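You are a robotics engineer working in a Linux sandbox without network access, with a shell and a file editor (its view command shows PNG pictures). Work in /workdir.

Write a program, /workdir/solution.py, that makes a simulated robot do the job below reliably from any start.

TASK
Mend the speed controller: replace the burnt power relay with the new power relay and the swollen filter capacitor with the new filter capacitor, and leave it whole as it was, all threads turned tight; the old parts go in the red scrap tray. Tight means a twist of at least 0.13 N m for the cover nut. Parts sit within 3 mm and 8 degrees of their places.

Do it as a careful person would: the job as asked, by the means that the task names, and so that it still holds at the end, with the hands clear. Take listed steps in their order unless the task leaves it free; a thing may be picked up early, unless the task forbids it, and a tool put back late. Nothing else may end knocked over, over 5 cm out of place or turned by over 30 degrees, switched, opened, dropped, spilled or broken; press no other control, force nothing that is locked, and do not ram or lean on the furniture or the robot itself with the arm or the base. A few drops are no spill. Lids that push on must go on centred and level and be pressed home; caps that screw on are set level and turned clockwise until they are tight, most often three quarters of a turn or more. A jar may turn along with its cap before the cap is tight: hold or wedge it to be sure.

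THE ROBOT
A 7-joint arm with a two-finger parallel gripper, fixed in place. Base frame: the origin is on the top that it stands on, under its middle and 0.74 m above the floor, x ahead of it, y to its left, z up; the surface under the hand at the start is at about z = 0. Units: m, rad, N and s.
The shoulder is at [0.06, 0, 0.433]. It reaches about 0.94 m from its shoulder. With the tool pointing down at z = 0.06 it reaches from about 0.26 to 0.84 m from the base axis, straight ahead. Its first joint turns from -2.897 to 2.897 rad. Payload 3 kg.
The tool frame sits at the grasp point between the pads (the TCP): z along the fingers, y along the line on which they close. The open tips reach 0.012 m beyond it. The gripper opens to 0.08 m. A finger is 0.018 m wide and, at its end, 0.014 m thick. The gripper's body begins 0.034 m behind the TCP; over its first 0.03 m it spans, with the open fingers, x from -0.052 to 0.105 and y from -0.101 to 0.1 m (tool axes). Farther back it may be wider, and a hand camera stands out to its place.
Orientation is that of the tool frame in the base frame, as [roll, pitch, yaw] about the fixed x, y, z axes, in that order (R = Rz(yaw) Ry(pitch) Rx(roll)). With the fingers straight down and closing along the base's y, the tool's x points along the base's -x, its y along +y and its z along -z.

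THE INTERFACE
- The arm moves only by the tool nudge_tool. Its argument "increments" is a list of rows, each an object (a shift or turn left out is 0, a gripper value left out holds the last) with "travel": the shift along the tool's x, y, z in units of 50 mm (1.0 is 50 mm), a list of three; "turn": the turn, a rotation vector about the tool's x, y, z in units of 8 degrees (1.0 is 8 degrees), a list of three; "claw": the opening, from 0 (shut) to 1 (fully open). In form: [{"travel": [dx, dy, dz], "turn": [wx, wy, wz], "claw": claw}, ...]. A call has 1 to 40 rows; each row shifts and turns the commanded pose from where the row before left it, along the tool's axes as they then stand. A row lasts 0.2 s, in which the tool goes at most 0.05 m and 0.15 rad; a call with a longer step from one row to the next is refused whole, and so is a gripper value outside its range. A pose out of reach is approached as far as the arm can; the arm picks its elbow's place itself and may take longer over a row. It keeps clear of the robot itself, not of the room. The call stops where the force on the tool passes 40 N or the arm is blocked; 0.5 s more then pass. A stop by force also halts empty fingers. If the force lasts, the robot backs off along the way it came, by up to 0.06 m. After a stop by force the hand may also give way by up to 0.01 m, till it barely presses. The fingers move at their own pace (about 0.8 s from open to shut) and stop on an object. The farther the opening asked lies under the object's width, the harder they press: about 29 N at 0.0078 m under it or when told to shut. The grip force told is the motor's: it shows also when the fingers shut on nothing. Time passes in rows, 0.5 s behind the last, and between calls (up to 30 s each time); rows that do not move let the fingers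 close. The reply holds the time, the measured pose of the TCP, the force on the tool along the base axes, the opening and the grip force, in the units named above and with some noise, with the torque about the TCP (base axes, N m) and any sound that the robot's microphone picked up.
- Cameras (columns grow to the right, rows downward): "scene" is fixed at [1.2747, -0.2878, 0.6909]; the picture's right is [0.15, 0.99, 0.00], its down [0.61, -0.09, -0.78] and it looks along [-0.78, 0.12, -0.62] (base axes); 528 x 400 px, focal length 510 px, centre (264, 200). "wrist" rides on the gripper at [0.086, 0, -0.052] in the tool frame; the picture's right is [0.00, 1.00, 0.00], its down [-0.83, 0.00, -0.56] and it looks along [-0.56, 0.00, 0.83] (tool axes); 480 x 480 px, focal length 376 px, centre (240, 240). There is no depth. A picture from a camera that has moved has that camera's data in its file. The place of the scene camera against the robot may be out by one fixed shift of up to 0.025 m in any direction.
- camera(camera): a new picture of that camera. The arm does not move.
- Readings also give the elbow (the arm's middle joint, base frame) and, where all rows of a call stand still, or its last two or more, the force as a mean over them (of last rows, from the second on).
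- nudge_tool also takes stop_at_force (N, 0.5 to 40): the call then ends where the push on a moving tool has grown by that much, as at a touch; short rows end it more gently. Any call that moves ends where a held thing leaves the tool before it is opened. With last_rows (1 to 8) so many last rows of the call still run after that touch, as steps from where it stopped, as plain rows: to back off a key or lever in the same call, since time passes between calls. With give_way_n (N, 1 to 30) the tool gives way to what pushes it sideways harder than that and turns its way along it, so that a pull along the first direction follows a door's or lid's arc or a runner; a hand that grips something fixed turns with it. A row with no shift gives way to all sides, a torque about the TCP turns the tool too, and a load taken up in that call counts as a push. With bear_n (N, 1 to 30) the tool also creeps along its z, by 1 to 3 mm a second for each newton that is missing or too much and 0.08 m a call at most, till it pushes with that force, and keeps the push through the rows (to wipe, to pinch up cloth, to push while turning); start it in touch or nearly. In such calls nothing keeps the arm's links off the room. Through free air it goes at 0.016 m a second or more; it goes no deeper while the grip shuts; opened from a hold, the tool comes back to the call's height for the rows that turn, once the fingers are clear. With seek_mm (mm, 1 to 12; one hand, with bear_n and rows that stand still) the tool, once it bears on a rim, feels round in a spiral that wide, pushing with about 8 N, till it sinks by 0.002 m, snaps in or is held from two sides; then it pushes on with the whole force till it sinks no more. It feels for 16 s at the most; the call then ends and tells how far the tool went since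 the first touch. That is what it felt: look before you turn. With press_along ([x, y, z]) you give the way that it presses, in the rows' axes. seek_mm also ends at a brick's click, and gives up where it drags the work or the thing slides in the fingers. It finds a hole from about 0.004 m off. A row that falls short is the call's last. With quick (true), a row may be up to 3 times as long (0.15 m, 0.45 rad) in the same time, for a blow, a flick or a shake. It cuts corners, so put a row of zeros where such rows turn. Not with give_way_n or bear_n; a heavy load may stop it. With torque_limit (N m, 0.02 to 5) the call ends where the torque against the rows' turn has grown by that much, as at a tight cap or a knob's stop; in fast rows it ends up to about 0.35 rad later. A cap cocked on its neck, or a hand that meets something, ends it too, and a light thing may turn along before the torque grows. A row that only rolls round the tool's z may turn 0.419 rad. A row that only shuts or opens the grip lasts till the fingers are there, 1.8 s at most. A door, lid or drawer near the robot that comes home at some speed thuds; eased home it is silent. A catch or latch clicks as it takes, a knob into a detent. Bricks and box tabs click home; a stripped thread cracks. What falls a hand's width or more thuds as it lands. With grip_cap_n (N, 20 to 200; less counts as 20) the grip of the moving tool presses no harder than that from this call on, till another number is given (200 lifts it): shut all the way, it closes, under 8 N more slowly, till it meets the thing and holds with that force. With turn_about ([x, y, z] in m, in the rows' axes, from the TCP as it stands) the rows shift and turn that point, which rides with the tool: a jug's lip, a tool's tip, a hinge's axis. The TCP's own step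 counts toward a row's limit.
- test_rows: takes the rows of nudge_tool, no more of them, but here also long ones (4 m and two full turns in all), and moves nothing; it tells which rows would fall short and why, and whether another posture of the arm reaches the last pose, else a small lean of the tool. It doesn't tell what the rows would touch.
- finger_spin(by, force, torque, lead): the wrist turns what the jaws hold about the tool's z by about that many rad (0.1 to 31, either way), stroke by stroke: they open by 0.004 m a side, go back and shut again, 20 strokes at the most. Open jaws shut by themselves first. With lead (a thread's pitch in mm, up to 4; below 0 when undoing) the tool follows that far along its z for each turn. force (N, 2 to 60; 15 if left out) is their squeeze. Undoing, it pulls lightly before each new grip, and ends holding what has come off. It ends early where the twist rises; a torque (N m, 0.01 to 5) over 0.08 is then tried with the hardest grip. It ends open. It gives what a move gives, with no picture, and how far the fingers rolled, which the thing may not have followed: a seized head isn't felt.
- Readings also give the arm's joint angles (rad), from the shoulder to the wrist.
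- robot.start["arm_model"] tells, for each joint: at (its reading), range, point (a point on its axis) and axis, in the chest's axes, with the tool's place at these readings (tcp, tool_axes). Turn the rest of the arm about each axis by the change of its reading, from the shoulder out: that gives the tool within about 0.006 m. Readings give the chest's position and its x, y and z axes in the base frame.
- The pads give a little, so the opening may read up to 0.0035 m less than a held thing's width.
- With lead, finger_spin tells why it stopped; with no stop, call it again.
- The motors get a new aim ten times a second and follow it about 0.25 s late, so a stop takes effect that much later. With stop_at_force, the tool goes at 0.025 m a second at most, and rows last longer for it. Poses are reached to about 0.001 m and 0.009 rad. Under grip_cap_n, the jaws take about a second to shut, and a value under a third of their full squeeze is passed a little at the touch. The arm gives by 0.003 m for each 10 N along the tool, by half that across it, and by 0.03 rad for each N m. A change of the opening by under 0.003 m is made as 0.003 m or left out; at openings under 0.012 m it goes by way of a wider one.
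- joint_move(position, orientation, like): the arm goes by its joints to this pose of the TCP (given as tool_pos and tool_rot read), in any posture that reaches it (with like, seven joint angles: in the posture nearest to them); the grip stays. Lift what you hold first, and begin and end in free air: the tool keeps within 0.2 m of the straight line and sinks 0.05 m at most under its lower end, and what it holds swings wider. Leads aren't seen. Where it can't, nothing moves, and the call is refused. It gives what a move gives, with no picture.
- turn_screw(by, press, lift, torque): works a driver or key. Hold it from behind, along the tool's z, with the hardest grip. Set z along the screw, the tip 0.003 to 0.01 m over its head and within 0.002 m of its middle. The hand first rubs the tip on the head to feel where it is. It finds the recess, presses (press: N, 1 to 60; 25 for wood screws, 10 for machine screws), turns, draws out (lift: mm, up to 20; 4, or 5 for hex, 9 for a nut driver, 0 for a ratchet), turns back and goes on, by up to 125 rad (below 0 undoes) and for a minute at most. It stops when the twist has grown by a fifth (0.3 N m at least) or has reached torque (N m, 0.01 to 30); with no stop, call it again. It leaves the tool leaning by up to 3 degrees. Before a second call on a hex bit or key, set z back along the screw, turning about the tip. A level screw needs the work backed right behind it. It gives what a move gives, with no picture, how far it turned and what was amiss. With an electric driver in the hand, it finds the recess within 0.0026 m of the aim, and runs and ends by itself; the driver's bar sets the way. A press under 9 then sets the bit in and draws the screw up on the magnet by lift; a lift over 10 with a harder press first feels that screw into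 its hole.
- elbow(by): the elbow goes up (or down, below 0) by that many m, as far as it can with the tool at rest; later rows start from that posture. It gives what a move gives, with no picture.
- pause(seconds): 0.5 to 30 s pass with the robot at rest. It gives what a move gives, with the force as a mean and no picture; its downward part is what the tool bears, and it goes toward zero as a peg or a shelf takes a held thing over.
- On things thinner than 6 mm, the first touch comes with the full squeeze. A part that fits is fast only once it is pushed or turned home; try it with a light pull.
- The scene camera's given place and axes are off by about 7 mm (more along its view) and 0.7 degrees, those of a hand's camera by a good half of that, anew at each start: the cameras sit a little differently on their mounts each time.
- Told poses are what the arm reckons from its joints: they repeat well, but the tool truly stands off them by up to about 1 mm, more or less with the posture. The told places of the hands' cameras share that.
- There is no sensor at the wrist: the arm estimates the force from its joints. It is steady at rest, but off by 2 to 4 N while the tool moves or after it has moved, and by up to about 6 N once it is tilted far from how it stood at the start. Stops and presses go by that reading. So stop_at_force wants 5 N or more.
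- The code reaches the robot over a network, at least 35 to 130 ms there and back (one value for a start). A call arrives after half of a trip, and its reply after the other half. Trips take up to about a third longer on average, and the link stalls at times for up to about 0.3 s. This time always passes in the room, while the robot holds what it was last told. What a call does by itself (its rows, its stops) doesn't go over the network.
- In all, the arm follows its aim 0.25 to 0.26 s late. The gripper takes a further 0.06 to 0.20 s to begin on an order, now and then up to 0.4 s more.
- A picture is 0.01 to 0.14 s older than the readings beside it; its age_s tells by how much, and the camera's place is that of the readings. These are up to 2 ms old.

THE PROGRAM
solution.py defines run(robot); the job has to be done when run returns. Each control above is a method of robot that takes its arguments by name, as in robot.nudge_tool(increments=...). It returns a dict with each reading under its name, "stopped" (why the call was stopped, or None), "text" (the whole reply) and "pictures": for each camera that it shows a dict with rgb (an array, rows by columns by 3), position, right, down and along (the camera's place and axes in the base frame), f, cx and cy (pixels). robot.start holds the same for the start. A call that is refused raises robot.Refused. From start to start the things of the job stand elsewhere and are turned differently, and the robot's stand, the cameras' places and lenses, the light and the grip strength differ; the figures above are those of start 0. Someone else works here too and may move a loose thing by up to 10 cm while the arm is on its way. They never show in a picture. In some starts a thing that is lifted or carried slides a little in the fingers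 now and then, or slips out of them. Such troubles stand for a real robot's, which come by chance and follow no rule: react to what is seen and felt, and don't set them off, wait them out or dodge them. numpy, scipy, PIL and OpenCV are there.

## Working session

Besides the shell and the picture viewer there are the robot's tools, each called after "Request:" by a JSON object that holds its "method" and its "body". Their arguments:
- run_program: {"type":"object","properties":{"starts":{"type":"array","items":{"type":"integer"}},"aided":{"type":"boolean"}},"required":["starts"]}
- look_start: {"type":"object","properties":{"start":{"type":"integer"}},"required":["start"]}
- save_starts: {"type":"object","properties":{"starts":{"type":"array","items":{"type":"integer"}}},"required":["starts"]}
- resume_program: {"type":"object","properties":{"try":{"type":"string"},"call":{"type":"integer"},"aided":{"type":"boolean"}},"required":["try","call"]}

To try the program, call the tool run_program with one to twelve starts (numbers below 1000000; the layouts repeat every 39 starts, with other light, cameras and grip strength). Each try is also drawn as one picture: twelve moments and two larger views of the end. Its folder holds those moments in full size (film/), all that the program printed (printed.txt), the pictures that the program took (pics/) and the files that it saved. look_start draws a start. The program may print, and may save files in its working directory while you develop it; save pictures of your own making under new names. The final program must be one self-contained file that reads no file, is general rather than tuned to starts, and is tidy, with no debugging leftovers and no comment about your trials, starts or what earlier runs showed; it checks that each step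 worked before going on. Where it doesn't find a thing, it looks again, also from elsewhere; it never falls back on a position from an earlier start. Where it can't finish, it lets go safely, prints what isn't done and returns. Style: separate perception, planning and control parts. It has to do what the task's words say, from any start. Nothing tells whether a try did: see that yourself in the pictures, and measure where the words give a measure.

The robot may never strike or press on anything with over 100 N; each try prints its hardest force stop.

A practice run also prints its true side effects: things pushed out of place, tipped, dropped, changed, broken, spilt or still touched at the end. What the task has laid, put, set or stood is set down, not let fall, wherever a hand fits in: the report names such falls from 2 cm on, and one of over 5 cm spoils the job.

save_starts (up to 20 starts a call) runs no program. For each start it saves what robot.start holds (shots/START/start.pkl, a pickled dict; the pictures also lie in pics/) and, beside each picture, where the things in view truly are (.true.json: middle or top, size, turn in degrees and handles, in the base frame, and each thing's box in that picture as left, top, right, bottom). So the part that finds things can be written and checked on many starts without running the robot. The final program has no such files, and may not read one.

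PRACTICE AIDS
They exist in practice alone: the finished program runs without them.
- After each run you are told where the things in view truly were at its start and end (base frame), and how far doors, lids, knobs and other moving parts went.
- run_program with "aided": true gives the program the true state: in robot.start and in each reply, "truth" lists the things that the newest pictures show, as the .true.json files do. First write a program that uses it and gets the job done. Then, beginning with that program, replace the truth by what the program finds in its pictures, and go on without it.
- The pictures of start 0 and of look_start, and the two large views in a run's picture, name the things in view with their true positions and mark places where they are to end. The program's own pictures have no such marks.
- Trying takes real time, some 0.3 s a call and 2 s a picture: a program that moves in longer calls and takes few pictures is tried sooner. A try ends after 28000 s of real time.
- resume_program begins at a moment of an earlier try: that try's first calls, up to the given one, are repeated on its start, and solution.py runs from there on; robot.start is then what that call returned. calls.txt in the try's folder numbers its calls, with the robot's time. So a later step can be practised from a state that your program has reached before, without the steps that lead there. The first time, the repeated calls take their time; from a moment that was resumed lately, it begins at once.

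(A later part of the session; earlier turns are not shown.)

```bash
cd /workdir && cat src/32_plan.py; cat dev/t63.py dev/t54.py dev/drawsim.py dev/mk.sh dev/ed.py
```

```text
class Planner:
    """Chooses poses of the hand that the arm reaches and that keep clear of all things."""

    def __init__(self, kinematics, world):
        self.kinematics, self.world = kinematics, world

    def arm_room(self, postures, blocks):
        """The clearance of the wrist and the forearm, taken as a chain of balls."""
        poses, joints, axes = self.kinematics.forward(postures)
        flange = poses[:, :3, 3] - 0.21 * poses[:, :3, 2]
        balls = [(flange, 0.065), (flange - 0.045 * poses[:, :3, 2], 0.055), (joints[:, 4], 0.075)]
        balls += [(joints[:, 4] + side * axes[:, 5], 0.064) for side in (-0.04, 0.06)]
        balls += [(joints[:, 4] + share * (joints[:, 3] - joints[:, 4]), 0.11) for share in (0.2, 0.45)]
        return np.min([nearest(middle[:, None], blocks, radius + 0.03) - radius for middle, radius in balls], axis=0)

    def room(self, poses, postures, opening, but=()):
        """The clearance of the hand and the arm in each pose.

        The finger tips may come close to the ground; they only have to stay above it.
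        """
        ground, blocks = self.world.ground(), self.world.obstacles(but)
        fingers = carry_each(poses, finger_points(opening))
        return np.min([nearest(carry_each(poses, HAND_BODY), ground + blocks),
                       nearest(fingers, blocks) + 0.002,
                       np.where(nearest(fingers, ground) > 0.001, 0.03, -1),
                       self.arm_room(postures, ground + blocks)], axis=0)

    def rate(self, poses, opening, but=(), least=0.004, hover=0.0):
        """A cost for each pose, endless where the hand cannot be, and the postures."""
        poses = np.asarray(poses)
        postures, good = self.kinematics.solve(poses)
        if hover and good.any():
            above = poses[good]
            above[:, 2, 3] += hover
            good[good] = self.kinematics.solve(above, postures[good])[1]
        cost = np.full(len(poses), np.inf)
        if good.any():
            room = self.room(poses[good], postures[good], opening, but)
            tight = np.maximum(0, 1 - (room - least) / 0.016) ** 2
            cost[good] = np.where(room >= least, 2 * tight + self.kinematics.strain(postures[good]), np.inf)
        return cost, postures

    def viewpoint(self, target, distance, posture, mount, tilts, unlike=(), along=(0, 0, -1)):
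        """A pose of the hand from which its camera sees the target well, or None.

        The target shows a little above the middle of the picture. Directions of view near
        `along` are preferred, and those near the ones in `unlike` are avoided.
        """
        sight = unit(mount[:3, 2] - 0.1 * mount[:3, 1])
        poses, costs = [], []
        for heading, tilt, reach in itertools.product(np.arange(0, 360, 20), tilts, (1, 1.25, 1.6)):
            axes = hand_axes(heading * DEG, tilt * DEG)
            way = axes @ sight
            poses.append(frame(target - reach * distance * way - axes @ mount[:3, 3], axes))
            alike = sum(max(0, 1 - np.arccos(min(1, way @ other)) / (40 * DEG)) for other in unlike)
            costs.append(3 * (reach - 1) + 8 * alike + 3 * (1 - way @ along))
        poses = np.array(poses)
        cost, postures = self.rate(poses, 0.08, least=0.02)
        cost += costs + 0.4 * np.abs(postures - posture).max(axis=1)
        around = target + 0.012 * np.array([X, -X, Y, -Y])
        blocks = [block for block in self.world.obstacles() if block.distance(target) > 0.012]
        for index in np.nonzero(np.isfinite(cost))[0]:
            eye = carry(poses[index], mount[:3, 3])
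            cost[index] += 5 * np.any([block.hides(eye, around) for block in blocks], axis=0).mean()
        return next((poses[index] for index in np.argsort(cost)[:8]
                     if np.isfinite(cost[index]) and self.route(posture, poses[index], 0.08)), None)

    def views_from_above(self, height, x=0.0):
        """Upright poses over the controller that differ by quarter turns of the last joint alone."""
        place = carry(self.world.bench, (x, 0, height))
        bearing = np.arctan2(place[1], place[0] - self.kinematics.points[1, 0])
        poses = [frame(place, hand_axes(bearing - roll)) for roll in (-3.1, -1.55, 0, 1.55)]
        return [pose for pose, cost in zip(poses, self.rate(poses, 0.08)[0]) if np.isfinite(cost)]

    def sweep(self, start, end):
        """The postures through which the joints run from start to end."""
        return np.linspace(start, end, 6 + int(np.abs(end - start).max() / 0.05))

    def sweep_room(self, start, end, opening):
        """The clearance of the hand and its load all along a run of the joints; a deep dip counts as a tight spot."""
        postures = self.sweep(start, end)
        poses = self.kinematics.forward(postures)[0]
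        dip = poses[[0, -1], 2, 3].min() - poses[:, 2, 3]
        room = np.minimum(self.room(poses, postures, opening), np.maximum(0.004, 0.052 - dip))
        load = self.world.held()
        if load:
            points = carry(load.in_hand, hull(load.kind))
            room = np.minimum(room, nearest(carry_each(poses, points), self.world.ground() + self.world.obstacles()))
        return room

    def hazard(self, thing, places):
        """How much harm the thing might do or come to if it fell at these places: 0 on free ground, 1 for much.

        It could go over the table's edge, the cover could scatter small parts, and a nut could lodge in the tray.
        """
        world = self.world
        verges = places[:, None] + np.c_[np.vstack([circle(0.045, 12), circle(0.085, 12)]), np.zeros(24)]
        brink = (world.ground_height(verges) == 0) & (world.chart.read(world.bare_table, verges) < 0.5)
        hazard = 4 * brink.mean(axis=1)
        for other in world.loose():
            if other is not thing and other.pose is not None:
                scatters = thing.kind is COVER and not world.in_tray(other.pose)
                harm = 2.5 if scatters else 1.0 if thing.kind is NUT and other.kind is TRAY else 0.2
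                distance = nearest((places * [1, 1, 0] + other.place[2] * Z)[:, None], other.blocks(), 0.12)
                hazard += harm * ramp(distance - thing.kind.half[:2].mean(), 0.03, -0.005)
        return hazard

    def peril(self, postures):
        """The load's hazard, summed along the way through these postures. Length, height and halts add to it."""
        load = self.world.held()
        run = np.vstack([self.sweep(start, end) for start, end in zip(postures, postures[1:])])
        places = (self.kinematics.forward(run)[0] @ load.in_hand)[:, :3, 3]
        lengths = np.linalg.norm(np.diff(places, axis=0), axis=1)
        return (lengths * places[1:, 2] / 0.08) @ (0.1 + self.hazard(load, places[1:])) + 0.004 * len(postures)

    def chains(self, start, end):
        """Ways between two stations, each a pose and a posture: straight, then by ever higher ones."""
        yield [start, end]
        lower = min(start[0][2, 3], end[0][2, 3])
        halfway = (start[1] + end[1]) / 2
        middle = self.kinematics.forward(halfway[None])[0][0]
        upright = frame(middle[:3, 3], least_turn(middle[:3, 2], -Z) @ middle[:3, :3])
        raised = [[], [], []]
        for height in lower + np.array([0.025, 0.05, 0.075, 0.1, 0.14, 0.19, 0.25, 0.32]):
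            poses = [shifted(pose, (height - pose[2, 3]) * Z) for pose in (start[0], upright, end[0])]
            postures, good = self.kinematics.solve(poses, [start[1], halfway, end[1]])
            good &= height > np.array([start[0][2, 3], 0, end[0][2, 3]]) + 0.005
            raised = [[(poses[index], postures[index])] if good[index] else raised[index] for index in range(3)]
            yield [start, *raised[0], *raised[2], end]
            if height > lower + 0.06:
                yield [start, *raised[0], *raised[1], *raised[2], end]

    def detours(self, start, end):
        """Ways between two stations by a third one that lies to either side of the straight line."""
        way, halfway = (end[0] - start[0])[:3, 3], (start[1] + end[1]) / 2
        if np.linalg.norm(way[:2]) < 0.1:
            return []
        middle = frame(start[0][:3, 3] + way / 2, self.kinematics.forward(halfway[None])[0][0, :3, :3])
        poses = [shifted(middle, aside * unit(np.cross(way, Z)) + lift * Z)
                 for aside in np.arange(-3, 4) * 0.035 for lift in (0, 0.02, 0.04)]
        postures, good = self.kinematics.solve(poses, halfway)
        return [[start, (poses[index], postures[index]), end] for index in np.nonzero(good)[0]]

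    def route(self, posture, goal, opening):
        """The stations by which the joints take the hand to the goal, or None if there is no free way.

        The way is a low one, and with a load the least perilous.
        """
        (arrival,), (good,) = self.kinematics.solve([goal])
        if not good:
            return None
        start, end = (self.kinematics.forward(posture[None])[0][0], posture), (goal, arrival)
        chains = self.chains(start, end)
        if self.world.held():
            chains = sorted([*chains, *self.detours(start, end)],
                            key=lambda chain: self.peril([station[1] for station in chain]))
        best, chosen = -np.inf, None
        for chain in chains:
            rooms = [self.sweep_room(a[1], b[1], opening) for a, b in zip(chain, chain[1:])]
            wanted = np.full(len(rooms), 0.012)
            wanted[0] = min(wanted[0], rooms[0][0] - 0.002)
            wanted[-1] = min(wanted[-1], rooms[-1][-1] - 0.002)
            least = np.array([room.min() for room in rooms])
            if (least >= wanted).all():
                return chain[1:]
            if (least >= np.minimum(wanted, 0.003)).all() and (least - wanted).min() > best:
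                best, chosen = (least - wanted).min(), chain[1:]
        return chosen


from t54 import *
np.set_printoptions(precision=3,suppress=True,linewidth=220)
def parts(pl,w,t,tools,opening):
    q,good=pl.kinematics.solve(tools); above=tools.copy(); above[:,2,3]+=HOVER; g2=pl.kinematics.solve(above,q)[1]
    ground,blocks=w.ground(),w.obstacles([t]); fingers=carry_each(tools,finger_points(opening))
    return np.c_[good,g2,nearest(carry_each(tools,HAND_BODY),ground+blocks),nearest(fingers,blocks)+0.002,nearest(fingers,ground),pl.arm_room(q,ground+blocks),pl.kinematics.strain(q),q[:,3],q[:,2],q[:,6]]
if __name__=='__main__':
    w,pl,s,st=state(48,1029,175); t=w.cover; g=Grasp(t.in_hand,0.04,Z)
    G=pl.cover_goals(t); c=pl.goal_costs(t,g,G); print(len(G),np.sort(c)[:30])
    ex=np.array([x[1] for x in G]); o=np.argsort(ex)[:16]
    P=parts(pl,w,t,np.array([g.tool(G[i][0]) for i in o]),0.048)
    for i,p in zip(o,P): l=inverse(w.bench)@G[i][0]; print(l[:3,3],round(yaw_of(l)/DEG),round(ex[i],2),p)
    for i in np.argsort(c)[:6]:
        l=inverse(w.bench)@G[i][0]; print(l[:3,3],round(yaw_of(l)/DEG),c[i],pl.route(s['q'],shifted(g.tool(G[i][0]),0.035*Z),0.04) is not None)
    print(s['q'],pl.sweep_room(s['q'],s['q'],0.04)[0])
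    for run,start,call in ((48,1027,382),(48,1035,374)):
        w,pl,s,st=state(run,start,call); t=w.new_relay; g=Grasp(t.in_hand,0.028,Z); seat=w.bench@frame((*RELAY_PLACE,BOARD_TOP+0.014))
        print(parts(pl,w,t,g.tool(seat)[None],0.036),pl.least_cost(t,g,[(seat,0)]),pl.route(s['q'],shifted(g.tool(seat),HOVER*Z),0.028) is not None)
        for gg in grasps_on(RELAY,seat,SMALL_TILTS): print(gg.width,round(gg.cost,2),parts(pl,w,t,gg.tool(seat)[None],gg.width+0.008)[0])
from t52 import *
def state(run,start,call):
    d=f'runs/{run:03d}_start{start}'; snaps,fs=load_run(d); s=[s for s in snaps if s['call']<=call][-1]; w=world_of(s)
    st=pickle.load(open(sorted(glob.glob(d+'/state*.pkl'),key=lambda f:int(f.split('state')[-1][:-4]))[-1],'rb'))
    w.chart=bench_chart(w.bench,0.003); w.bare_table=st['w']['bare_table']; pl=TaskPlanner(Kinematics(st['start']),w)
    return w,pl,s,st
if __name__=='__main__':
    w,pl,s,st=state(42,128,881); nut=w.nuts[1]; print(nut.pose, s['q'])
    w,pl,s,st=state(42,128,893); nut=w.nuts[1]; print(nut.pose)
    for name,G in (('small',grasps_on(NUT,nut.pose,SMALL_TILTS)),('awk',grasps_on(NUT,nut.pose,ALL_TILTS,awkward=True))):
        tools=np.array([g.tool(nut.pose) for g in G]); q,good=pl.kinematics.solve(tools)
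        ground,blocks=w.ground(),w.obstacles([nut]); fingers=carry_each(tools,finger_points(0.032))
        parts=[nearest(carry_each(tools,HAND_BODY),ground+blocks)>0.003,nearest(fingers,blocks)>0.001,nearest(fingers,ground)>0.001,pl.arm_room(q,ground+blocks)>0.003]
        print(name,len(G),good.sum(),[p.sum() for p in parts],(good&np.all(parts,0)).sum(),len(pl.rank(nut,G)))
    w,pl,s,st=state(42,128,855); nut=w.nuts[1]; print(s['q'],s['tool'],pl.room(s['tool'][None],s['q'][None],0.08))
    w,pl,s,st=state(42,128,852); nut=w.nuts[1]; print(s['q'],s['tool'],pl.room(s['tool'][None],s['q'][None],0.08))
# draw the loaded routes of a planned job in the bench frame; arg: module, out, starts
import sys,importlib; sys.path.insert(0,'/workdir/dev')
import plansim; from plansim import *
def P(w,p):
    l=carry(inverse(w.bench),p); return np.int32(np.stack([(l[...,0]+0.3)*640,(0.16-l[...,1])*640],-1))
def draw(s):
    w,pl=setup(s%39,np.random.default_rng(s)); im=np.full((250,520,3),255,np.uint8); out=[]; t0=time.time(); per=[]; slow=[0]
    def box(pose,h,c,t=1): cv2.polylines(im,[P(w,carry(pose,np.array([[1,1,0],[1,-1,0],[-1,-1,0],[-1,1,0]])*h))],True,c,t)
    box(w.bench@frame((0,-0.01,0)),np.array([0.3,0.12,0]),(170,170,170)); box(w.bench@frame((0,0.1,0)),np.array([0.48,0.31,0]),(0,150,0)); box(w.bench,COVER.half,(0,0,0)); box(w.tray.pose,TRAY.half,(0,0,200))
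    col={'cover':(160,80,0),'nut':(0,0,255),'relay':(0,150,255),'capacitor':(255,0,200)}
    for t in (w.new_relay,w.new_capacitor): cv2.circle(im,tuple(P(w,t.place).tolist()),8,col[t.name.split()[-1]],-1)
    def carry_to(thing,g,G,h0,h1):
        a=shifted(g.tool(thing.pose),h0*Z); q=pl.kinematics.solve([a])[0][0]; thing.in_hand=g.in_hand; thing.fitted=False; t1=time.time()
        goal=pl.goal_from(q,thing,g,G,h1); r=pl.route(q,shifted(g.tool(goal),h1*Z),g.width); slow[0]=max(slow[0],time.time()-t1)
        qs=[q]+[x for _,x in r]; run=np.vstack([pl.sweep(x,y) for x,y in zip(qs,qs[1:])]); pts=(pl.kinematics.forward(run)[0]@g.in_hand)[:,:3,3]
        c=col[thing.name.split()[-1]]; cv2.polylines(im,[P(w,pts)],False,c,2 if thing.kind is COVER else 1)
        out.append(f"{thing.name.split()[-1][:3]}{len(r)}/{pts[:,2].max()*100:.0f}")
        thing.in_hand=None; thing.pose=thing.kind.resting(goal,goal[2,3]-thing.kind.extent(goal))
        box(thing.pose,COVER.half,c) if thing.kind is COVER else cv2.circle(im,tuple(P(w,thing.place).tolist()),7,c,1)
    class M(Mechanic):
        def __init__(s): s.planner,s.world=pl,w
        def transfer(s,thing,grasps,goals_for):
            g=pl.choose(thing,grasps,goals_for)
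            if not g: out.append('x'); return False
            G=goals_for(g); seat=len(G) in (1,18)
            carry_to(thing,g,G,0.071 if thing.kind is COVER and thing.fitted else 0.035,(0.075 if thing.kind is COVER else 0.06) if seat else 0.035); return True
    m=M(); S=[]
    try:
        for n in w.nuts:
            k=pl.strokes(n,n.place); S.append(k); g=Grasp(inverse(k.pose(n.place,k.high))@n.pose,0.022,Z,0); n.in_hand=g.in_hand; n.fitted=False
            carry_to(n,g,m.parking(n)(g),0.038,0.035)
        m.bring(w.cover,m.parking(w.cover))
        for old,new,place in ((w.old_relay,w.new_relay,RELAY_PLACE),(w.old_capacitor,w.new_capacitor,CAPACITOR_PLACE)):
            sp=pl.tray_spots(old); m.bring(old,lambda g:pl.goals_on(sp,old.kind,g))
            pose=w.bench@frame((*place,BOARD_TOP+new.kind.half[2])); G=[(pose@level((0,0,0),y*DEG),0) for y in (range(0,360,20) if new.kind.is_round else [0])]
            for i in range(6):
                if new.upright and m.transfer(new,grasps_on(new.kind,new.pose,SMALL_TILTS),lambda g:G): new.fitted=True; break
                m.lay_better(new,lambda g:G,SMALL_TILTS)
            else: raise Setback('never')
        seat=w.bench@frame((0,0,COVER_SEAT))
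        if not m.transfer(w.cover,grasps_on(COVER,w.cover.pose,SMALL_TILTS),lambda g:[(seat,0)]): raise Setback('cover')
        for n,k in zip(w.nuts,S):
            if FLIP: n.pose=NUT.resting(n.pose@frame(rotation=turn(np.pi*X)),n.place[2]-0.0065)
            w.cover.pose=seat; w.cover.fitted=True; w.old_relay.fitted=False; tip=carry(w.bench,((STUD_X if n is w.nuts[0] else -STUD_X),0,NUT_ON_TIP))
            seats=lambda g:[(level(tip,k.high-np.arctan2(-g.in_hand[1,0],g.in_hand[1,1])),0)]
            for i in range(6):
                if n.upright and m.transfer(n,grasps_on(NUT,n.pose,[k.tilt/DEG]),seats): n.fitted=True; break
                m.lay_better(n,seats,[k.tilt/DEG])
            else: raise Setback('nut')
    except Setback as e: out.append(f'FAIL {e}')
    cv2.putText(im,str(s),(4,16),0,0.6,(0,0,0),2)
    return im,f'{s} '+' '.join(out)+f' {time.time()-t0:.0f}s slow{slow[0]:.0f}'
if __name__=='__main__':
    from multiprocessing import Pool
    ims=[]
    with Pool(2) as p:
        for im,r in p.imap(draw,map(int,sys.argv[2:])): ims.append(im); print(r,flush=True)
    ims+=[ims[0]*0]*(-len(ims)%3); cv2.imwrite(sys.argv[1],np.vstack([np.hstack(ims[i:i+3]) for i in range(0,len(ims),3)]))
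#!/bin/bash
# mk.sh [tail]: build dev/sol.py (pure) and solution.py (pure + tail)
cd /workdir; cat src/[0-9]*.py > dev/sol.py; cat dev/sol.py $1 > solution.py; python3 -m pyflakes dev/sol.py 2>/dev/null | head
def sub(p,a,b,n=1):
    p='/workdir/'+p; s=open(p).read(); assert a in s,(p,a); open(p,'w').write(s.replace(a,b) if n==0 else s.replace(a,b,n))
def between(p,a,b,new):
    p='/workdir/'+p; s=open(p).read(); i=s.index(a); j=s.index(b,i) if b else len(s); open(p,'w').write(s[:i]+new+s[j:])
```

```bash
cd /workdir && cat src/10_things.py src/42_scout.py
```

```text
# ------------------------------------------------------------------------------------------------
# The things
# ------------------------------------------------------------------------------------------------

def circle(radius, corners=24):
    angles = np.arange(corners) * 2 * np.pi / corners
    return radius * np.c_[np.cos(angles), np.sin(angles)]


def oblong(half_x, half_y, bevel=0.0005):
    x, y = half_x - bevel, half_y - bevel
    return np.array([(half_x, -y), (half_x, y), (x, half_y), (-x, half_y),
                     (-half_x, y), (-half_x, -y), (-x, -half_y), (x, -half_y)])


class Solid:
    """A nearly convex body made of a stack of outlines.

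    The colours are those of its bottom, of each band between two outlines and of its top.
    "vague" stands for faces whose colour depends too much on the light to be of use.
    """

    def __init__(self, layers, colours, middle=(0, 0)):
        count = len(layers[0][1])
        self.corners = np.vstack([np.c_[outline + middle, np.full(count, z)] for z, outline in layers])
        ring = np.arange(count)
        self.faces, face_colours = [ring[::-1]], [colours[0]]
        for band in range(len(layers) - 1):
            for a, b in zip(ring, np.roll(ring, -1)):
                self.faces.append(np.array([a, b, b + count, a + count]) + band * count)
                face_colours.append(colours[band + 1])
        self.faces.append(ring + (len(layers) - 1) * count)
        self.colours = np.array(face_colours + [colours[-1]])
        self.middles = np.array([self.corners[face].mean(axis=0) for face in self.faces])
        self.normals = unit(np.array([np.cross(self.corners[face], self.corners[np.roll(face, -1)]).sum(axis=0)
                                      for face in self.faces]))
        owner = {(a, b): index for index, face in enumerate(self.faces)
                 for a, b in zip(face, np.roll(face, -1))}
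        self.edges = np.array(list(owner))
        self.own_face = np.array(list(owner.values()))
        self.other_face = np.array([owner[b, a] for a, b in owner])

    def facing(self, eye):
        """How squarely each face is turned to an eye in the body's own axes; below 0 it is hidden."""
        return (unit(eye - self.middles) * self.normals).sum(axis=1)

    def border(self, eye, colour):
        """The ends of the edges round what shows in that colour, anticlockwise as seen."""
        showing = self.facing(eye) > 0
        seen = showing & (self.colours == colour)
        beyond = ~seen & ~(showing & (self.colours == "vague"))
        return self.corners[self.edges[seen[self.own_face] & beyond[self.other_face]]]


def prism(outline, low, high, colour, middle=(0, 0), sides=None):
    """A mark: an upright prism and its colour."""
    return Solid([(low, outline), (high, outline)], [colour, sides or colour, colour], middle), colour


class Kind:
    """The size and the looks of a thing, about its own middle and with its own z up.

    Its marks are the coloured patches whose borders are measured, each a solid and a colour;
    the first is its body. A mark without a colour only hides what lies behind it.
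    """

    def __init__(self, half, marks, is_round=False):
        self.half, self.marks, self.is_round = np.array(half), marks, is_round
        self.colour = marks[0][1]

    def extent(self, pose, way=Z):
        """How far the thing reaches from its middle along a direction."""
        share = np.abs(way @ pose[:3, :3])
        if self.is_round:
            return self.half[0] * np.hypot(share[0], share[1]) + self.half[2] * share[2]
        return self.half @ share

    def up(self, pose):
        """The direction, in its own axes, that points up when it settles flat from that pose."""
        way = pose[2, :3]
        if self.is_round and abs(way[2]) < 0.7:
            return unit(way * [1, 1, 0])
        index = 2 if self.is_round else np.argmax(np.abs(way))
        return np.sign(way[index]) * np.eye(3)[index]

    def resting(self, pose, floor):
        """The nearest pose in which it lies flat on a floor of that height."""
        flat = frame(pose[:3, 3], least_turn(pose[:3, :3] @ self.up(pose), Z) @ pose[:3, :3])
        flat[2, 3] = floor + self.extent(flat)
        return flat

    def rests(self):
        """The ways in which it may lie on a level top, at every twelfth of a turn that matters."""
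        on_end = [np.eye(3), turn(np.pi * X)]
        on_side = [turn(np.pi / 2 * X)] + ([] if self.is_round else [turn(np.pi / 2 * Y)])
        ways = itertools.chain(itertools.product(on_end, range(1 if self.is_round else 6)),
                               itertools.product(on_side, range(12)))
        return [turn(30 * DEG * step * Z) @ way for way, step in ways]


def relay_kind():
    outer, inner = oblong(0.014, 0.01, 0.0011), oblong(0.0129, 0.0089, 1e-5)
    layers = [(-0.014, outer), (-0.007, outer), (-0.00699, inner), (-0.0058, outer), (0.0129, outer), (0.014, inner)]
    return Kind((0.014, 0.01, 0.014), [(Solid(layers, ["dull", "black", "black"] + ["orange"] * 4), "orange")])


def capacitor_kind(top_colour):
    layers = [(-0.015, circle(0.0103)), (-0.0143, circle(0.011)), (0.0143, circle(0.011)),
              (0.015, circle(0.0103)), (0.01502, circle(0.0092))]
    return Kind((0.011, 0.011, 0.015), [(Solid(layers, ["blue"] * 5 + [top_colour]), "blue")], is_round=True)


def nut_disc(x=0.0, z=0.0):
    layers = [(-0.0035, 0.0103), (-0.003, 0.0109), (0.0059, 0.0109), (0.0065, 0.0103), (0.00651, 0.0025)]
    return Solid([(z + height, circle(radius)) for height, radius in layers], ["crimson"] * 5 + ["bore"], (x, 0))


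# Heights are above the table; places are in the bench frame.
JIG_LOW, JIG_HIGH = (-0.3, -0.13, 0.0), (0.3, 0.11, 0.008)
JIG_TOP = JIG_HIGH[2]
BOARD_TOP, SOCKET_TOP = 0.032, 0.038
COVER_SEAT, COVER_HALF_HEIGHT = 0.048, 0.028
FAN_HALF, FAN_HEIGHT = 0.02, 0.015
STUD_X, STUD_TOP = 0.064, 0.083
NUT_SEAT, NUT_ON_TIP = 0.0825, 0.088
THREAD_PITCH = 0.0008
TRAY_WALL = 0.004
RELAY_PLACE, CAPACITOR_PLACE = (-0.024, -0.02), (0.026, -0.02)
LEAFLET_WIDTH, LEAFLET_LENGTH, LEAFLET_LEAN = 0.42, 0.297, 26.6 * DEG

RELAY = relay_kind()
CAPACITOR = capacitor_kind("silver")
SWOLLEN_CAPACITOR = capacitor_kind("brown")
NUT = Kind((0.011, 0.011, 0.0065),
           [(nut_disc(), "crimson"), (prism(circle(0.007), -0.0065, -0.0035, "brass")[0], None)], is_round=True)
TRAY = Kind((0.063, 0.048, 0.011), [prism(oblong(0.063, 0.048), -0.011, 0.011, "red")])
SHELL_MARKS = [
    prism(oblong(0.08, 0.052, 0.002), -COVER_HALF_HEIGHT, COVER_HALF_HEIGHT, "slate", sides="vague"),
    prism(oblong(FAN_HALF, FAN_HALF, 0.002), COVER_HALF_HEIGHT, COVER_HALF_HEIGHT + 0.0125, "not slate",
          sides="vague")]
COVER = Kind((0.08, 0.052, COVER_HALF_HEIGHT), SHELL_MARKS + [
    prism(circle(0.0035), COVER_HALF_HEIGHT - 0.0001, COVER_HALF_HEIGHT, "not slate", (x, 0))
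    for x in (STUD_X, -STUD_X)])
CLOSED_COVER = Kind(COVER.half, SHELL_MARKS + [
    (nut_disc(x, NUT_SEAT - COVER_SEAT), "crimson") for x in (STUD_X, -STUD_X)])

# The fixtures have their origin on the board's top, or at the stud's tip.
BOARD = Kind((0.072, 0.044, 0), [prism(oblong(0.072, 0.044, 0.002), -0.0001, 0, "green")])
RELAY_SOCKET = Kind((0.016, 0.012, 0), [prism(oblong(0.016, 0.012), 0, SOCKET_TOP - BOARD_TOP, "not green")])
CAPACITOR_SOCKET = Kind((0.0135, 0.0135, 0), [prism(circle(0.0135), 0, SOCKET_TOP - BOARD_TOP, "not green")],
                        is_round=True)
STUD = Kind((0.0025, 0.0025, 0), [(Solid(
    [(-0.007, circle(0.0025)), (-0.004, circle(0.0025)), (-0.0007, circle(0.0025)), (0, circle(0.0018))],
    ["vague", "vague"] + ["not slate"] * 3), "not slate")], is_round=True)


class Thing:
    """One thing on the bench: its pose (None while it is lost), or how it lies in the hand."""

    def __init__(self, name, kind, fitted=False):
        self.name, self.kind, self.fitted = name, kind, fitted
        self.pose = self.in_hand = None
        self.last_axes = np.eye(3)
        self.has_fallen = False

    def lose(self):
        self.last_axes, self.pose, self.in_hand, self.fitted = self.pose[:3, :3], None, None, False

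    def find(self, pose):
        """Note a new sighting. The cover looks the same from both ends, so it counts as turned least."""
        if pose is not None:
            before = self.last_axes if self.pose is None else self.pose[:3, :3]
            reverse = self.kind is COVER and pose[:3, 0] @ before[:, 0] < 0
            self.pose = pose @ level((0, 0, 0), np.pi * reverse)

    @property
    def place(self):
        return self.pose[:3, 3]

    @property
    def upright(self):
        return self.pose[2, 2] > 0.9

    def blocks(self):
        pose, half, colour = self.pose, self.kind.half, self.kind.colour
        x, y, z = half
        if self.kind is COVER:
            return [Block(pose, -half, half, colour),
                    Block(pose, (-FAN_HALF, -FAN_HALF, z), (FAN_HALF, FAN_HALF, z + FAN_HEIGHT))]
        if self.kind is TRAY:
            # In their own shade, the walls have the hue of a nut.
            walls = [Block(side, low, half, NUT.colour) for side in (pose, pose @ level((0, 0, 0), np.pi))
                     for low in ((x - TRAY_WALL, -y, -z), (-x, y - TRAY_WALL, -z))]
            return walls + [Block(pose, -half, (x, y, TRAY_WALL - z), colour)]
        return [(Drum if self.kind.is_round else Block)(pose, -half, half, colour)]


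class World:
    """What is known of the bench."""

    def __init__(self):
        self.bench = None
        self.leaflet = None
        self.chart, self.bare_table = None, None
        self.felt = []  # blocks round places where the hand has met something since the last survey
        self.cover = Thing("cover", COVER, fitted=True)
        self.nuts = [Thing(name, NUT, fitted=True) for name in ("first nut", "second nut")]
        self.old_relay = Thing("burnt relay", RELAY, fitted=True)
        self.old_capacitor = Thing("swollen capacitor", SWOLLEN_CAPACITOR, fitted=True)
        self.new_relay = Thing("new relay", RELAY)
        self.new_capacitor = Thing("new capacitor", CAPACITOR)
        self.tray = Thing("scrap tray", TRAY)
        self.things = [self.cover, self.tray, *self.nuts, self.new_relay, self.new_capacitor,
                       self.old_relay, self.old_capacitor]
        self.old_one = {self.new_relay: self.old_relay, self.new_capacitor: self.old_capacitor}

    def set_bench(self, bench):
        """Place the controller, and with it all that is fitted to it."""
        for thing in self.things:
            if thing.fitted and thing.pose is not None:
                thing.pose = bench @ inverse(self.bench) @ thing.pose
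        self.bench = bench

    def assume_closed(self, bench):
        """Place the controller as it is before the repair."""
        self.bench = bench
        self.cover.pose = bench @ frame((0, 0, COVER_SEAT))
        for nut, x in zip(self.nuts, (STUD_X, -STUD_X)):
            nut.pose = bench @ frame((x, 0, NUT_SEAT))
        for part, place in ((self.old_relay, RELAY_PLACE), (self.old_capacitor, CAPACITOR_PLACE)):
            part.pose = bench @ frame((*place, BOARD_TOP + part.kind.half[2]))

    def ground(self):
        """The table and the jig."""
        table = Block(np.eye(4), (-2, -2, -1), (2, 2, 0))
        return [table] if self.bench is None else [table, Block(self.bench, JIG_LOW, JIG_HIGH)]

    def ground_height(self, points):
        local = carry(inverse(self.bench), points)[..., :2]
        return JIG_TOP * ((local > JIG_LOW[:2]) & (local < JIG_HIGH[:2])).all(axis=-1)

    def floor_under(self, point, thing):
        """The height of what the thing would lie on at that place."""
        def over(pose, half):
            return pose is not None and (np.abs(carry(inverse(pose), point)) < half)[:2].all()

        if thing.kind not in (COVER, TRAY):
            if self.cover.in_hand is None and over(self.cover.pose, COVER.half):
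                return self.cover.pose[2, 3] + COVER_HALF_HEIGHT
            if over(self.tray.pose, TRAY.half):
                return self.tray.pose[2, 3] - TRAY.half[2] + TRAY_WALL
            if over(self.bench, BOARD.half):
                return BOARD_TOP
        return float(self.ground_height(point))

    def floors_near(self, point, thing):
        """The heights on which the thing may lie at about that place; by the jig's edge there are two."""
        floor = self.floor_under(point, thing)
        around = self.ground_height(point + np.c_[circle(0.012, 4), np.zeros(4)])
        return sorted({floor, *around}) if floor <= JIG_TOP else [floor]

    def floor_of(self, pose, thing):
        """Of those heights, the one that is nearest to the thing's underside at that pose."""
        underside = pose[2, 3] - thing.kind.extent(pose)
        return min(self.floors_near(pose[:3, 3], thing), key=lambda floor: abs(floor - underside))

    def may_be_covered(self, thing):
        """Whether the loose cover may have come to lie over a thing."""
        cover = self.cover
        if thing is cover or cover not in self.loose():
            return False
        return cover.pose is None or cover.blocks()[0].distance(thing.place + 0.01 * Z) < 0.012

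    def on_controller(self, thing):
        return (np.abs(carry(inverse(self.bench), thing.place)) < COVER.half + 0.012)[:2].all()

    def on_stud(self, nut):
        x, y, z = carry(inverse(self.bench), nut.place)
        return nut.upright and np.hypot(abs(x) - STUD_X, y) < 0.005 and z > NUT_SEAT - 0.004

    def free_stud(self):
        """The tip of a stud that has no nut on it."""
        tips = [self.bench @ frame((x, 0, STUD_TOP)) for x in (STUD_X, -STUD_X)]
        return next(tip for tip in tips if not any(nut.fitted and gap(nut.pose, tip)[0] < 0.02 for nut in self.nuts))

    def in_tray(self, pose):
        if pose is None or self.tray.pose is None:
            return False
        return (np.abs(carry(inverse(self.tray.pose), pose[:3, 3])) < TRAY.half + [-0.01, -0.01, 0.005]).all()

    def controller(self):
        """The controller without its cover, its nuts and the parts that plug in."""
        def upright(shape, place, half, top, colour=None):
            return shape(self.bench @ frame((*place, 0)), (-half[0], -half[1], 0), (half[0], half[1], top), colour)

        return [upright(Block, (0, 0), (0.083, 0.055), 0.02), upright(Block, (0, 0), (0.078, 0.05), BOARD_TOP),
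                upright(Block, (-0.025, 0.03), (0.028, 0.011), 0.058),
                upright(Drum, (0.03, 0.028), (0.013, 0.013), 0.056, "orange"),
                upright(Block, RELAY_PLACE, RELAY_SOCKET.half, SOCKET_TOP),
                upright(Drum, CAPACITOR_PLACE, CAPACITOR_SOCKET.half, SOCKET_TOP),
                *(upright(Drum, (x, 0), (0.005, 0.005), STUD_TOP) for x in (STUD_X, -STUD_X))]

    def surroundings(self):
        """The robot's own stand with its blue top, the leaflet and the clutter at the back of the bench."""
        blocks = [Block(np.eye(4), (-0.21, -0.13, 0), (0.16, 0.26, 0.1)),
                  Block(np.eye(4), (-0.12, -0.08, 0), (0.14, 0.08, 0.42)),
                  Block(np.eye(4), (-0.19, 0.15, 0), (-0.08, 0.26, 0.9))]
        if self.bench is None:
            return blocks + [Block(np.eye(4), (0.2, -1, 0), (1.2, 1, 0.27))]
        blocks += [Block(self.bench, (-0.5, 0.19, 0), (0.48, 0.5, 0.06)),
                   Block(self.bench, (0.49, -0.3, -0.01), (0.58, 0.36, -0.002), "blue")]
        if self.leaflet is None:
            unsure = self.bench @ frame((0, 0.09, 0), turn(-LEAFLET_LEAN * X))
            return blocks + [Block(unsure, (-0.33, 0, 0), (0.33, 0.2, LEAFLET_LENGTH), "any")]
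        side = LEAFLET_WIDTH / 2 + 0.04
        return blocks + [Block(self.leaflet, (-side, -0.004, 0), (side, 0.15, LEAFLET_LENGTH + 0.005), "any")]

    def obstacles(self, but=()):
        """All that stands on the ground, but for these things and what is in the hand."""
        blocks = self.surroundings() + self.felt + ([] if self.bench is None else self.controller())
        for thing in self.things:
            if thing.pose is not None and thing.in_hand is None and thing not in but:
                blocks += thing.blocks()
        return blocks

    def loose(self):
        return [thing for thing in self.things if not thing.fitted and thing.in_hand is None]

    def held(self):
        return next((thing for thing in self.things if thing.in_hand is not None), None)


class Scout:
    """Takes the cameras to where they see what is needed, and keeps the world up to date."""

    SWEEP = (0.28, 0.04, -0.15)

    def __init__(self, hand, start):
        self.hand, self.arm, self.planner, self.world = hand, hand.arm, hand.planner, hand.world
        self.cast, self.correction = colour_cast([start["pictures"]["wrist"]]), np.eye(4)
        self.told_mount = inverse(self.arm.pose) @ View(start["pictures"]["wrist"], self.cast).told

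    @property
    def mount(self):
        return self.told_mount @ self.correction

    def snap(self):
        """A picture of the hand camera, blind where the fingers and their load show."""
        self.arm.rest()
        self.hand.check_load()
        view = View(self.arm.picture("wrist"), self.cast, self.correction)
        for finger in np.split(finger_points(self.arm.opening), 2):
            view.shade(view.blind, carry(self.arm.pose, finger))
        load, cover, tray = self.world.held(), self.world.cover, self.world.tray
        if load:
            view.shade(view.blind, Block(self.arm.pose @ load.in_hand, -load.kind.half, load.kind.half).edge_points())
        if cover.pose is not None:
            view.shade(view.on_cover, Block(cover.pose, -COVER.half - 0.004, COVER.half + 0.004).edge_points())
        if tray.pose is not None:
            view.mark_tray(tray.pose)
        return view

    def look_from(self, poses):
        views = []
        for pose in poses:
            self.hand.travel(pose)
            views.append(self.snap())
        return views

    def look_at(self, target, distance, tilts, **wishes):
        """A list with a view of the target, or an empty one if the camera gets to no place for it."""
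        pose = self.planner.viewpoint(target, distance, self.arm.posture, self.mount, tilts, **wishes)
        if pose is not None and self.arm.opening < 0.07 and not self.world.held():
            self.arm.claw(self.arm.FULL_OPENING)
        return self.look_from([] if pose is None else [pose])

    def overview(self, y=-0.03, distance=0.4, tilts=(17, 26, 34), **wishes):
        sweep = sorted(self.SWEEP, reverse=carry(inverse(self.world.bench), self.arm.pose[:3, 3])[0] > 0.06)
        return [view for x in sweep
                for view in self.look_at(carry(self.world.bench, (x, y, 0.01)), distance, tilts, **wishes)]

    def sight_controller(self):
        """The bench frame, roughly: from the scene camera, or else from the hand camera's look round."""
        picture = self.arm.picture("scene")
        yield from find_controller([View(picture, colour_cast([picture]))])
        for bearing in (0, -0.6, 0.6, -1.1, 1.1):
            self.world.bench = None
            target = carry(level((0, 0, 0), bearing), (0.66, 0, 0.05))
            yield from find_controller(self.look_at(target, 0.5, (0, 17, 34)))

    def find_bench(self):
        """Find the closed controller, calibrate the hand camera on it and map the bench."""
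        world = self.world
        self.correction = np.eye(4)
        self.hand.rise(max(0.0, 0.36 - self.arm.pose[2, 3]), 0.15)
        for rough in self.sight_controller():
            world.assume_closed(rough)
            overview = self.overview()
            cast = colour_cast([{"rgb": view.rgb * self.cast} for view in overview])
            for view in overview:
                view.rgb *= np.float32(self.cast / cast)
            self.cast = cast
            benches = [bench for view in overview[1::-1] for bench in find_controller([view])]
            if benches:
                break
        else:
            raise Setback("the controller is nowhere to be seen")
        world.assume_closed(benches[0])
        world.leaflet = map_table(overview, world.bench)[2]
        views = self.look_from(self.planner.views_from_above(0.17) + self.planner.views_from_above(0.21, 0.06)[-1:])
        correction, bench, matched = calibrate(views, world.bench)
        if matched < 0.7:
            raise Setback("the controller does not look as it should")
        self.correction = correction
        for view in overview:
            view.pose = view.told @ correction
        world.assume_closed(bench)
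        world.chart, world.bare_table, world.leaflet = map_table(overview, bench)
        self.take_stock(overview)

    def follow_tray(self, views):
        """If the tray has been moved, look for it and take along what lay in it."""
        world, tray = self.world, self.world.tray
        if tray.pose is None or world.may_be_covered(tray) or not has_gone(tray, views, world):
            return
        moved = look_for(tray, views, world)
        for thing in world.loose():
            if moved is not None and thing is not tray and world.in_tray(thing.pose):
                ways = [moved @ level((0, 0, 0), yaw) @ inverse(tray.pose) for yaw in (0, np.pi)]
                thing.pose = max(ways, key=np.trace) @ thing.pose
        tray.pose = moved

    def update(self, things, views):
        """Strike off those of the things that have left their places, and search for all that are lost."""
        for thing in things:
            if thing.pose is not None and not self.world.may_be_covered(thing) and has_gone(thing, views, self.world):
                thing.lose()
        for thing in things:
            if thing.pose is None:
                thing.find(look_for(thing, views, self.world))

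    def take_stock(self, views):
        """Bring the loose things up to date, first those that may hide or hold others."""
        loose, tray = self.world.loose(), self.world.tray
        self.update([thing for thing in loose if thing.kind is COVER], views)
        self.follow_tray(views)
        self.update([tray], views)
        for view in views if tray.pose is not None else ():
            view.mark_tray(tray.pose)
        self.update([thing for thing in loose if thing.kind not in (COVER, TRAY)], views)

    def survey(self):
        """Look over the bench, and again from other sides as long as something is missing."""
        self.world.felt = []
        ahead, left = self.world.bench[:3, 0], self.world.bench[:3, 1]
        sides = [dict(), dict(y=0.03, distance=0.3, tilts=(0, 17), along=left),
                 dict(y=-0.12, distance=0.3, tilts=(0, 17), along=-ahead), dict(tilts=(-10, 0), along=ahead)]
        for side in sides:
            self.take_stock(self.overview(**side))
            if all(thing.pose is not None for thing in self.world.loose()):
                return

    def require(self, thing):
        if thing.pose is None:
            self.survey()
        if thing.pose is None:
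            raise Setback(f"the {thing.name} is nowhere to be seen")

    def inspect(self, thing):
        """Measure a loose thing from close by, from above and from both ends; give the views."""
        self.require(thing)
        distance = 0.3 if thing.kind in (COVER, TRAY) else 0.19
        views = self.look_at(thing.place, distance, (17, 34))
        for sign in (1, -1):
            thing.find(look_for(thing, views, self.world, thing.place))
            axis = thing.pose[:3, 2] if abs(thing.pose[2, 2]) < 0.7 else self.world.bench[:3, 0]
            ways = [unit(thing.place - view.eye) for view in views]
            axis = axis * np.sign(axis @ thing.place if sign > 0 or not ways else -axis @ ways[-1])
            views += self.look_at(thing.place, distance, (-15, 0), unlike=ways, along=axis)
        seen = look_for(thing, views, self.world, thing.place)
        thing.find(seen)
        if seen is None or has_gone(thing, views[-1:], self.world):
            thing.lose()
            raise Setback(f"the {thing.name} is not where it was")
        if thing.kind is NUT and self.world.on_stud(thing):
            thing.fitted = True
            raise Setback(f"the {thing.name} sits on a stud and may have caught on its thread")
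        return views

    def recheck(self, thing):
        """From where the hand hovers, make sure of a thing's place and correct it, if its colour can show."""
        study = Study([self.snap()], thing.kind, thing.place, self.world.obstacles(but=[thing]))
        if not study.likeness(thing.pose)[1]:
            return
        pose = study.fit(thing.pose, ON_THE_LEVEL)
        distance, angle = gap(pose, thing.pose)
        alike = study.matched(pose) > 0.45 or (thing.kind is not COVER and study.likeness(pose)[0] > 0.7)
        if not alike or distance > 0.008 or angle > 0.25:
            if not thing.fitted:
                thing.lose()
            raise Setback(f"the {thing.name} is not where it was")
        thing.pose = pose

    def measure_load(self):
        """Measure how the held thing lies in the fingers; tell how well the picture matches."""
        load = self.world.held()
        view = self.snap()
        view.pose, view.blind = self.mount, 0 * view.blind
        if load.kind is COVER:
            for finger in np.split(finger_points(self.arm.opening), 2):
                view.shade(view.blind, finger)
        in_hand, matched = measure_in_jaws(view, load.kind, load.in_hand, -self.arm.pose[2, :3])
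        self.hand.hold(load, self.hand.grasp, in_hand)
        return matched

    def measure_fixture(self, kind, pose, hovers, but=()):
        """The pose of something upright on the controller, as seen from poses close to those of the work."""
        blocks = [block for block in self.world.obstacles(but) if block.top > pose[2, 3] + 0.001]
        study = Study(self.look_from(hovers), kind, pose[:3, 3], blocks)
        found = study.fit(pose, UPRIGHT, (0.005, 0.003, 0.0015, 0.0008))
        return found if study.matched(found) > 0.45 else None
```

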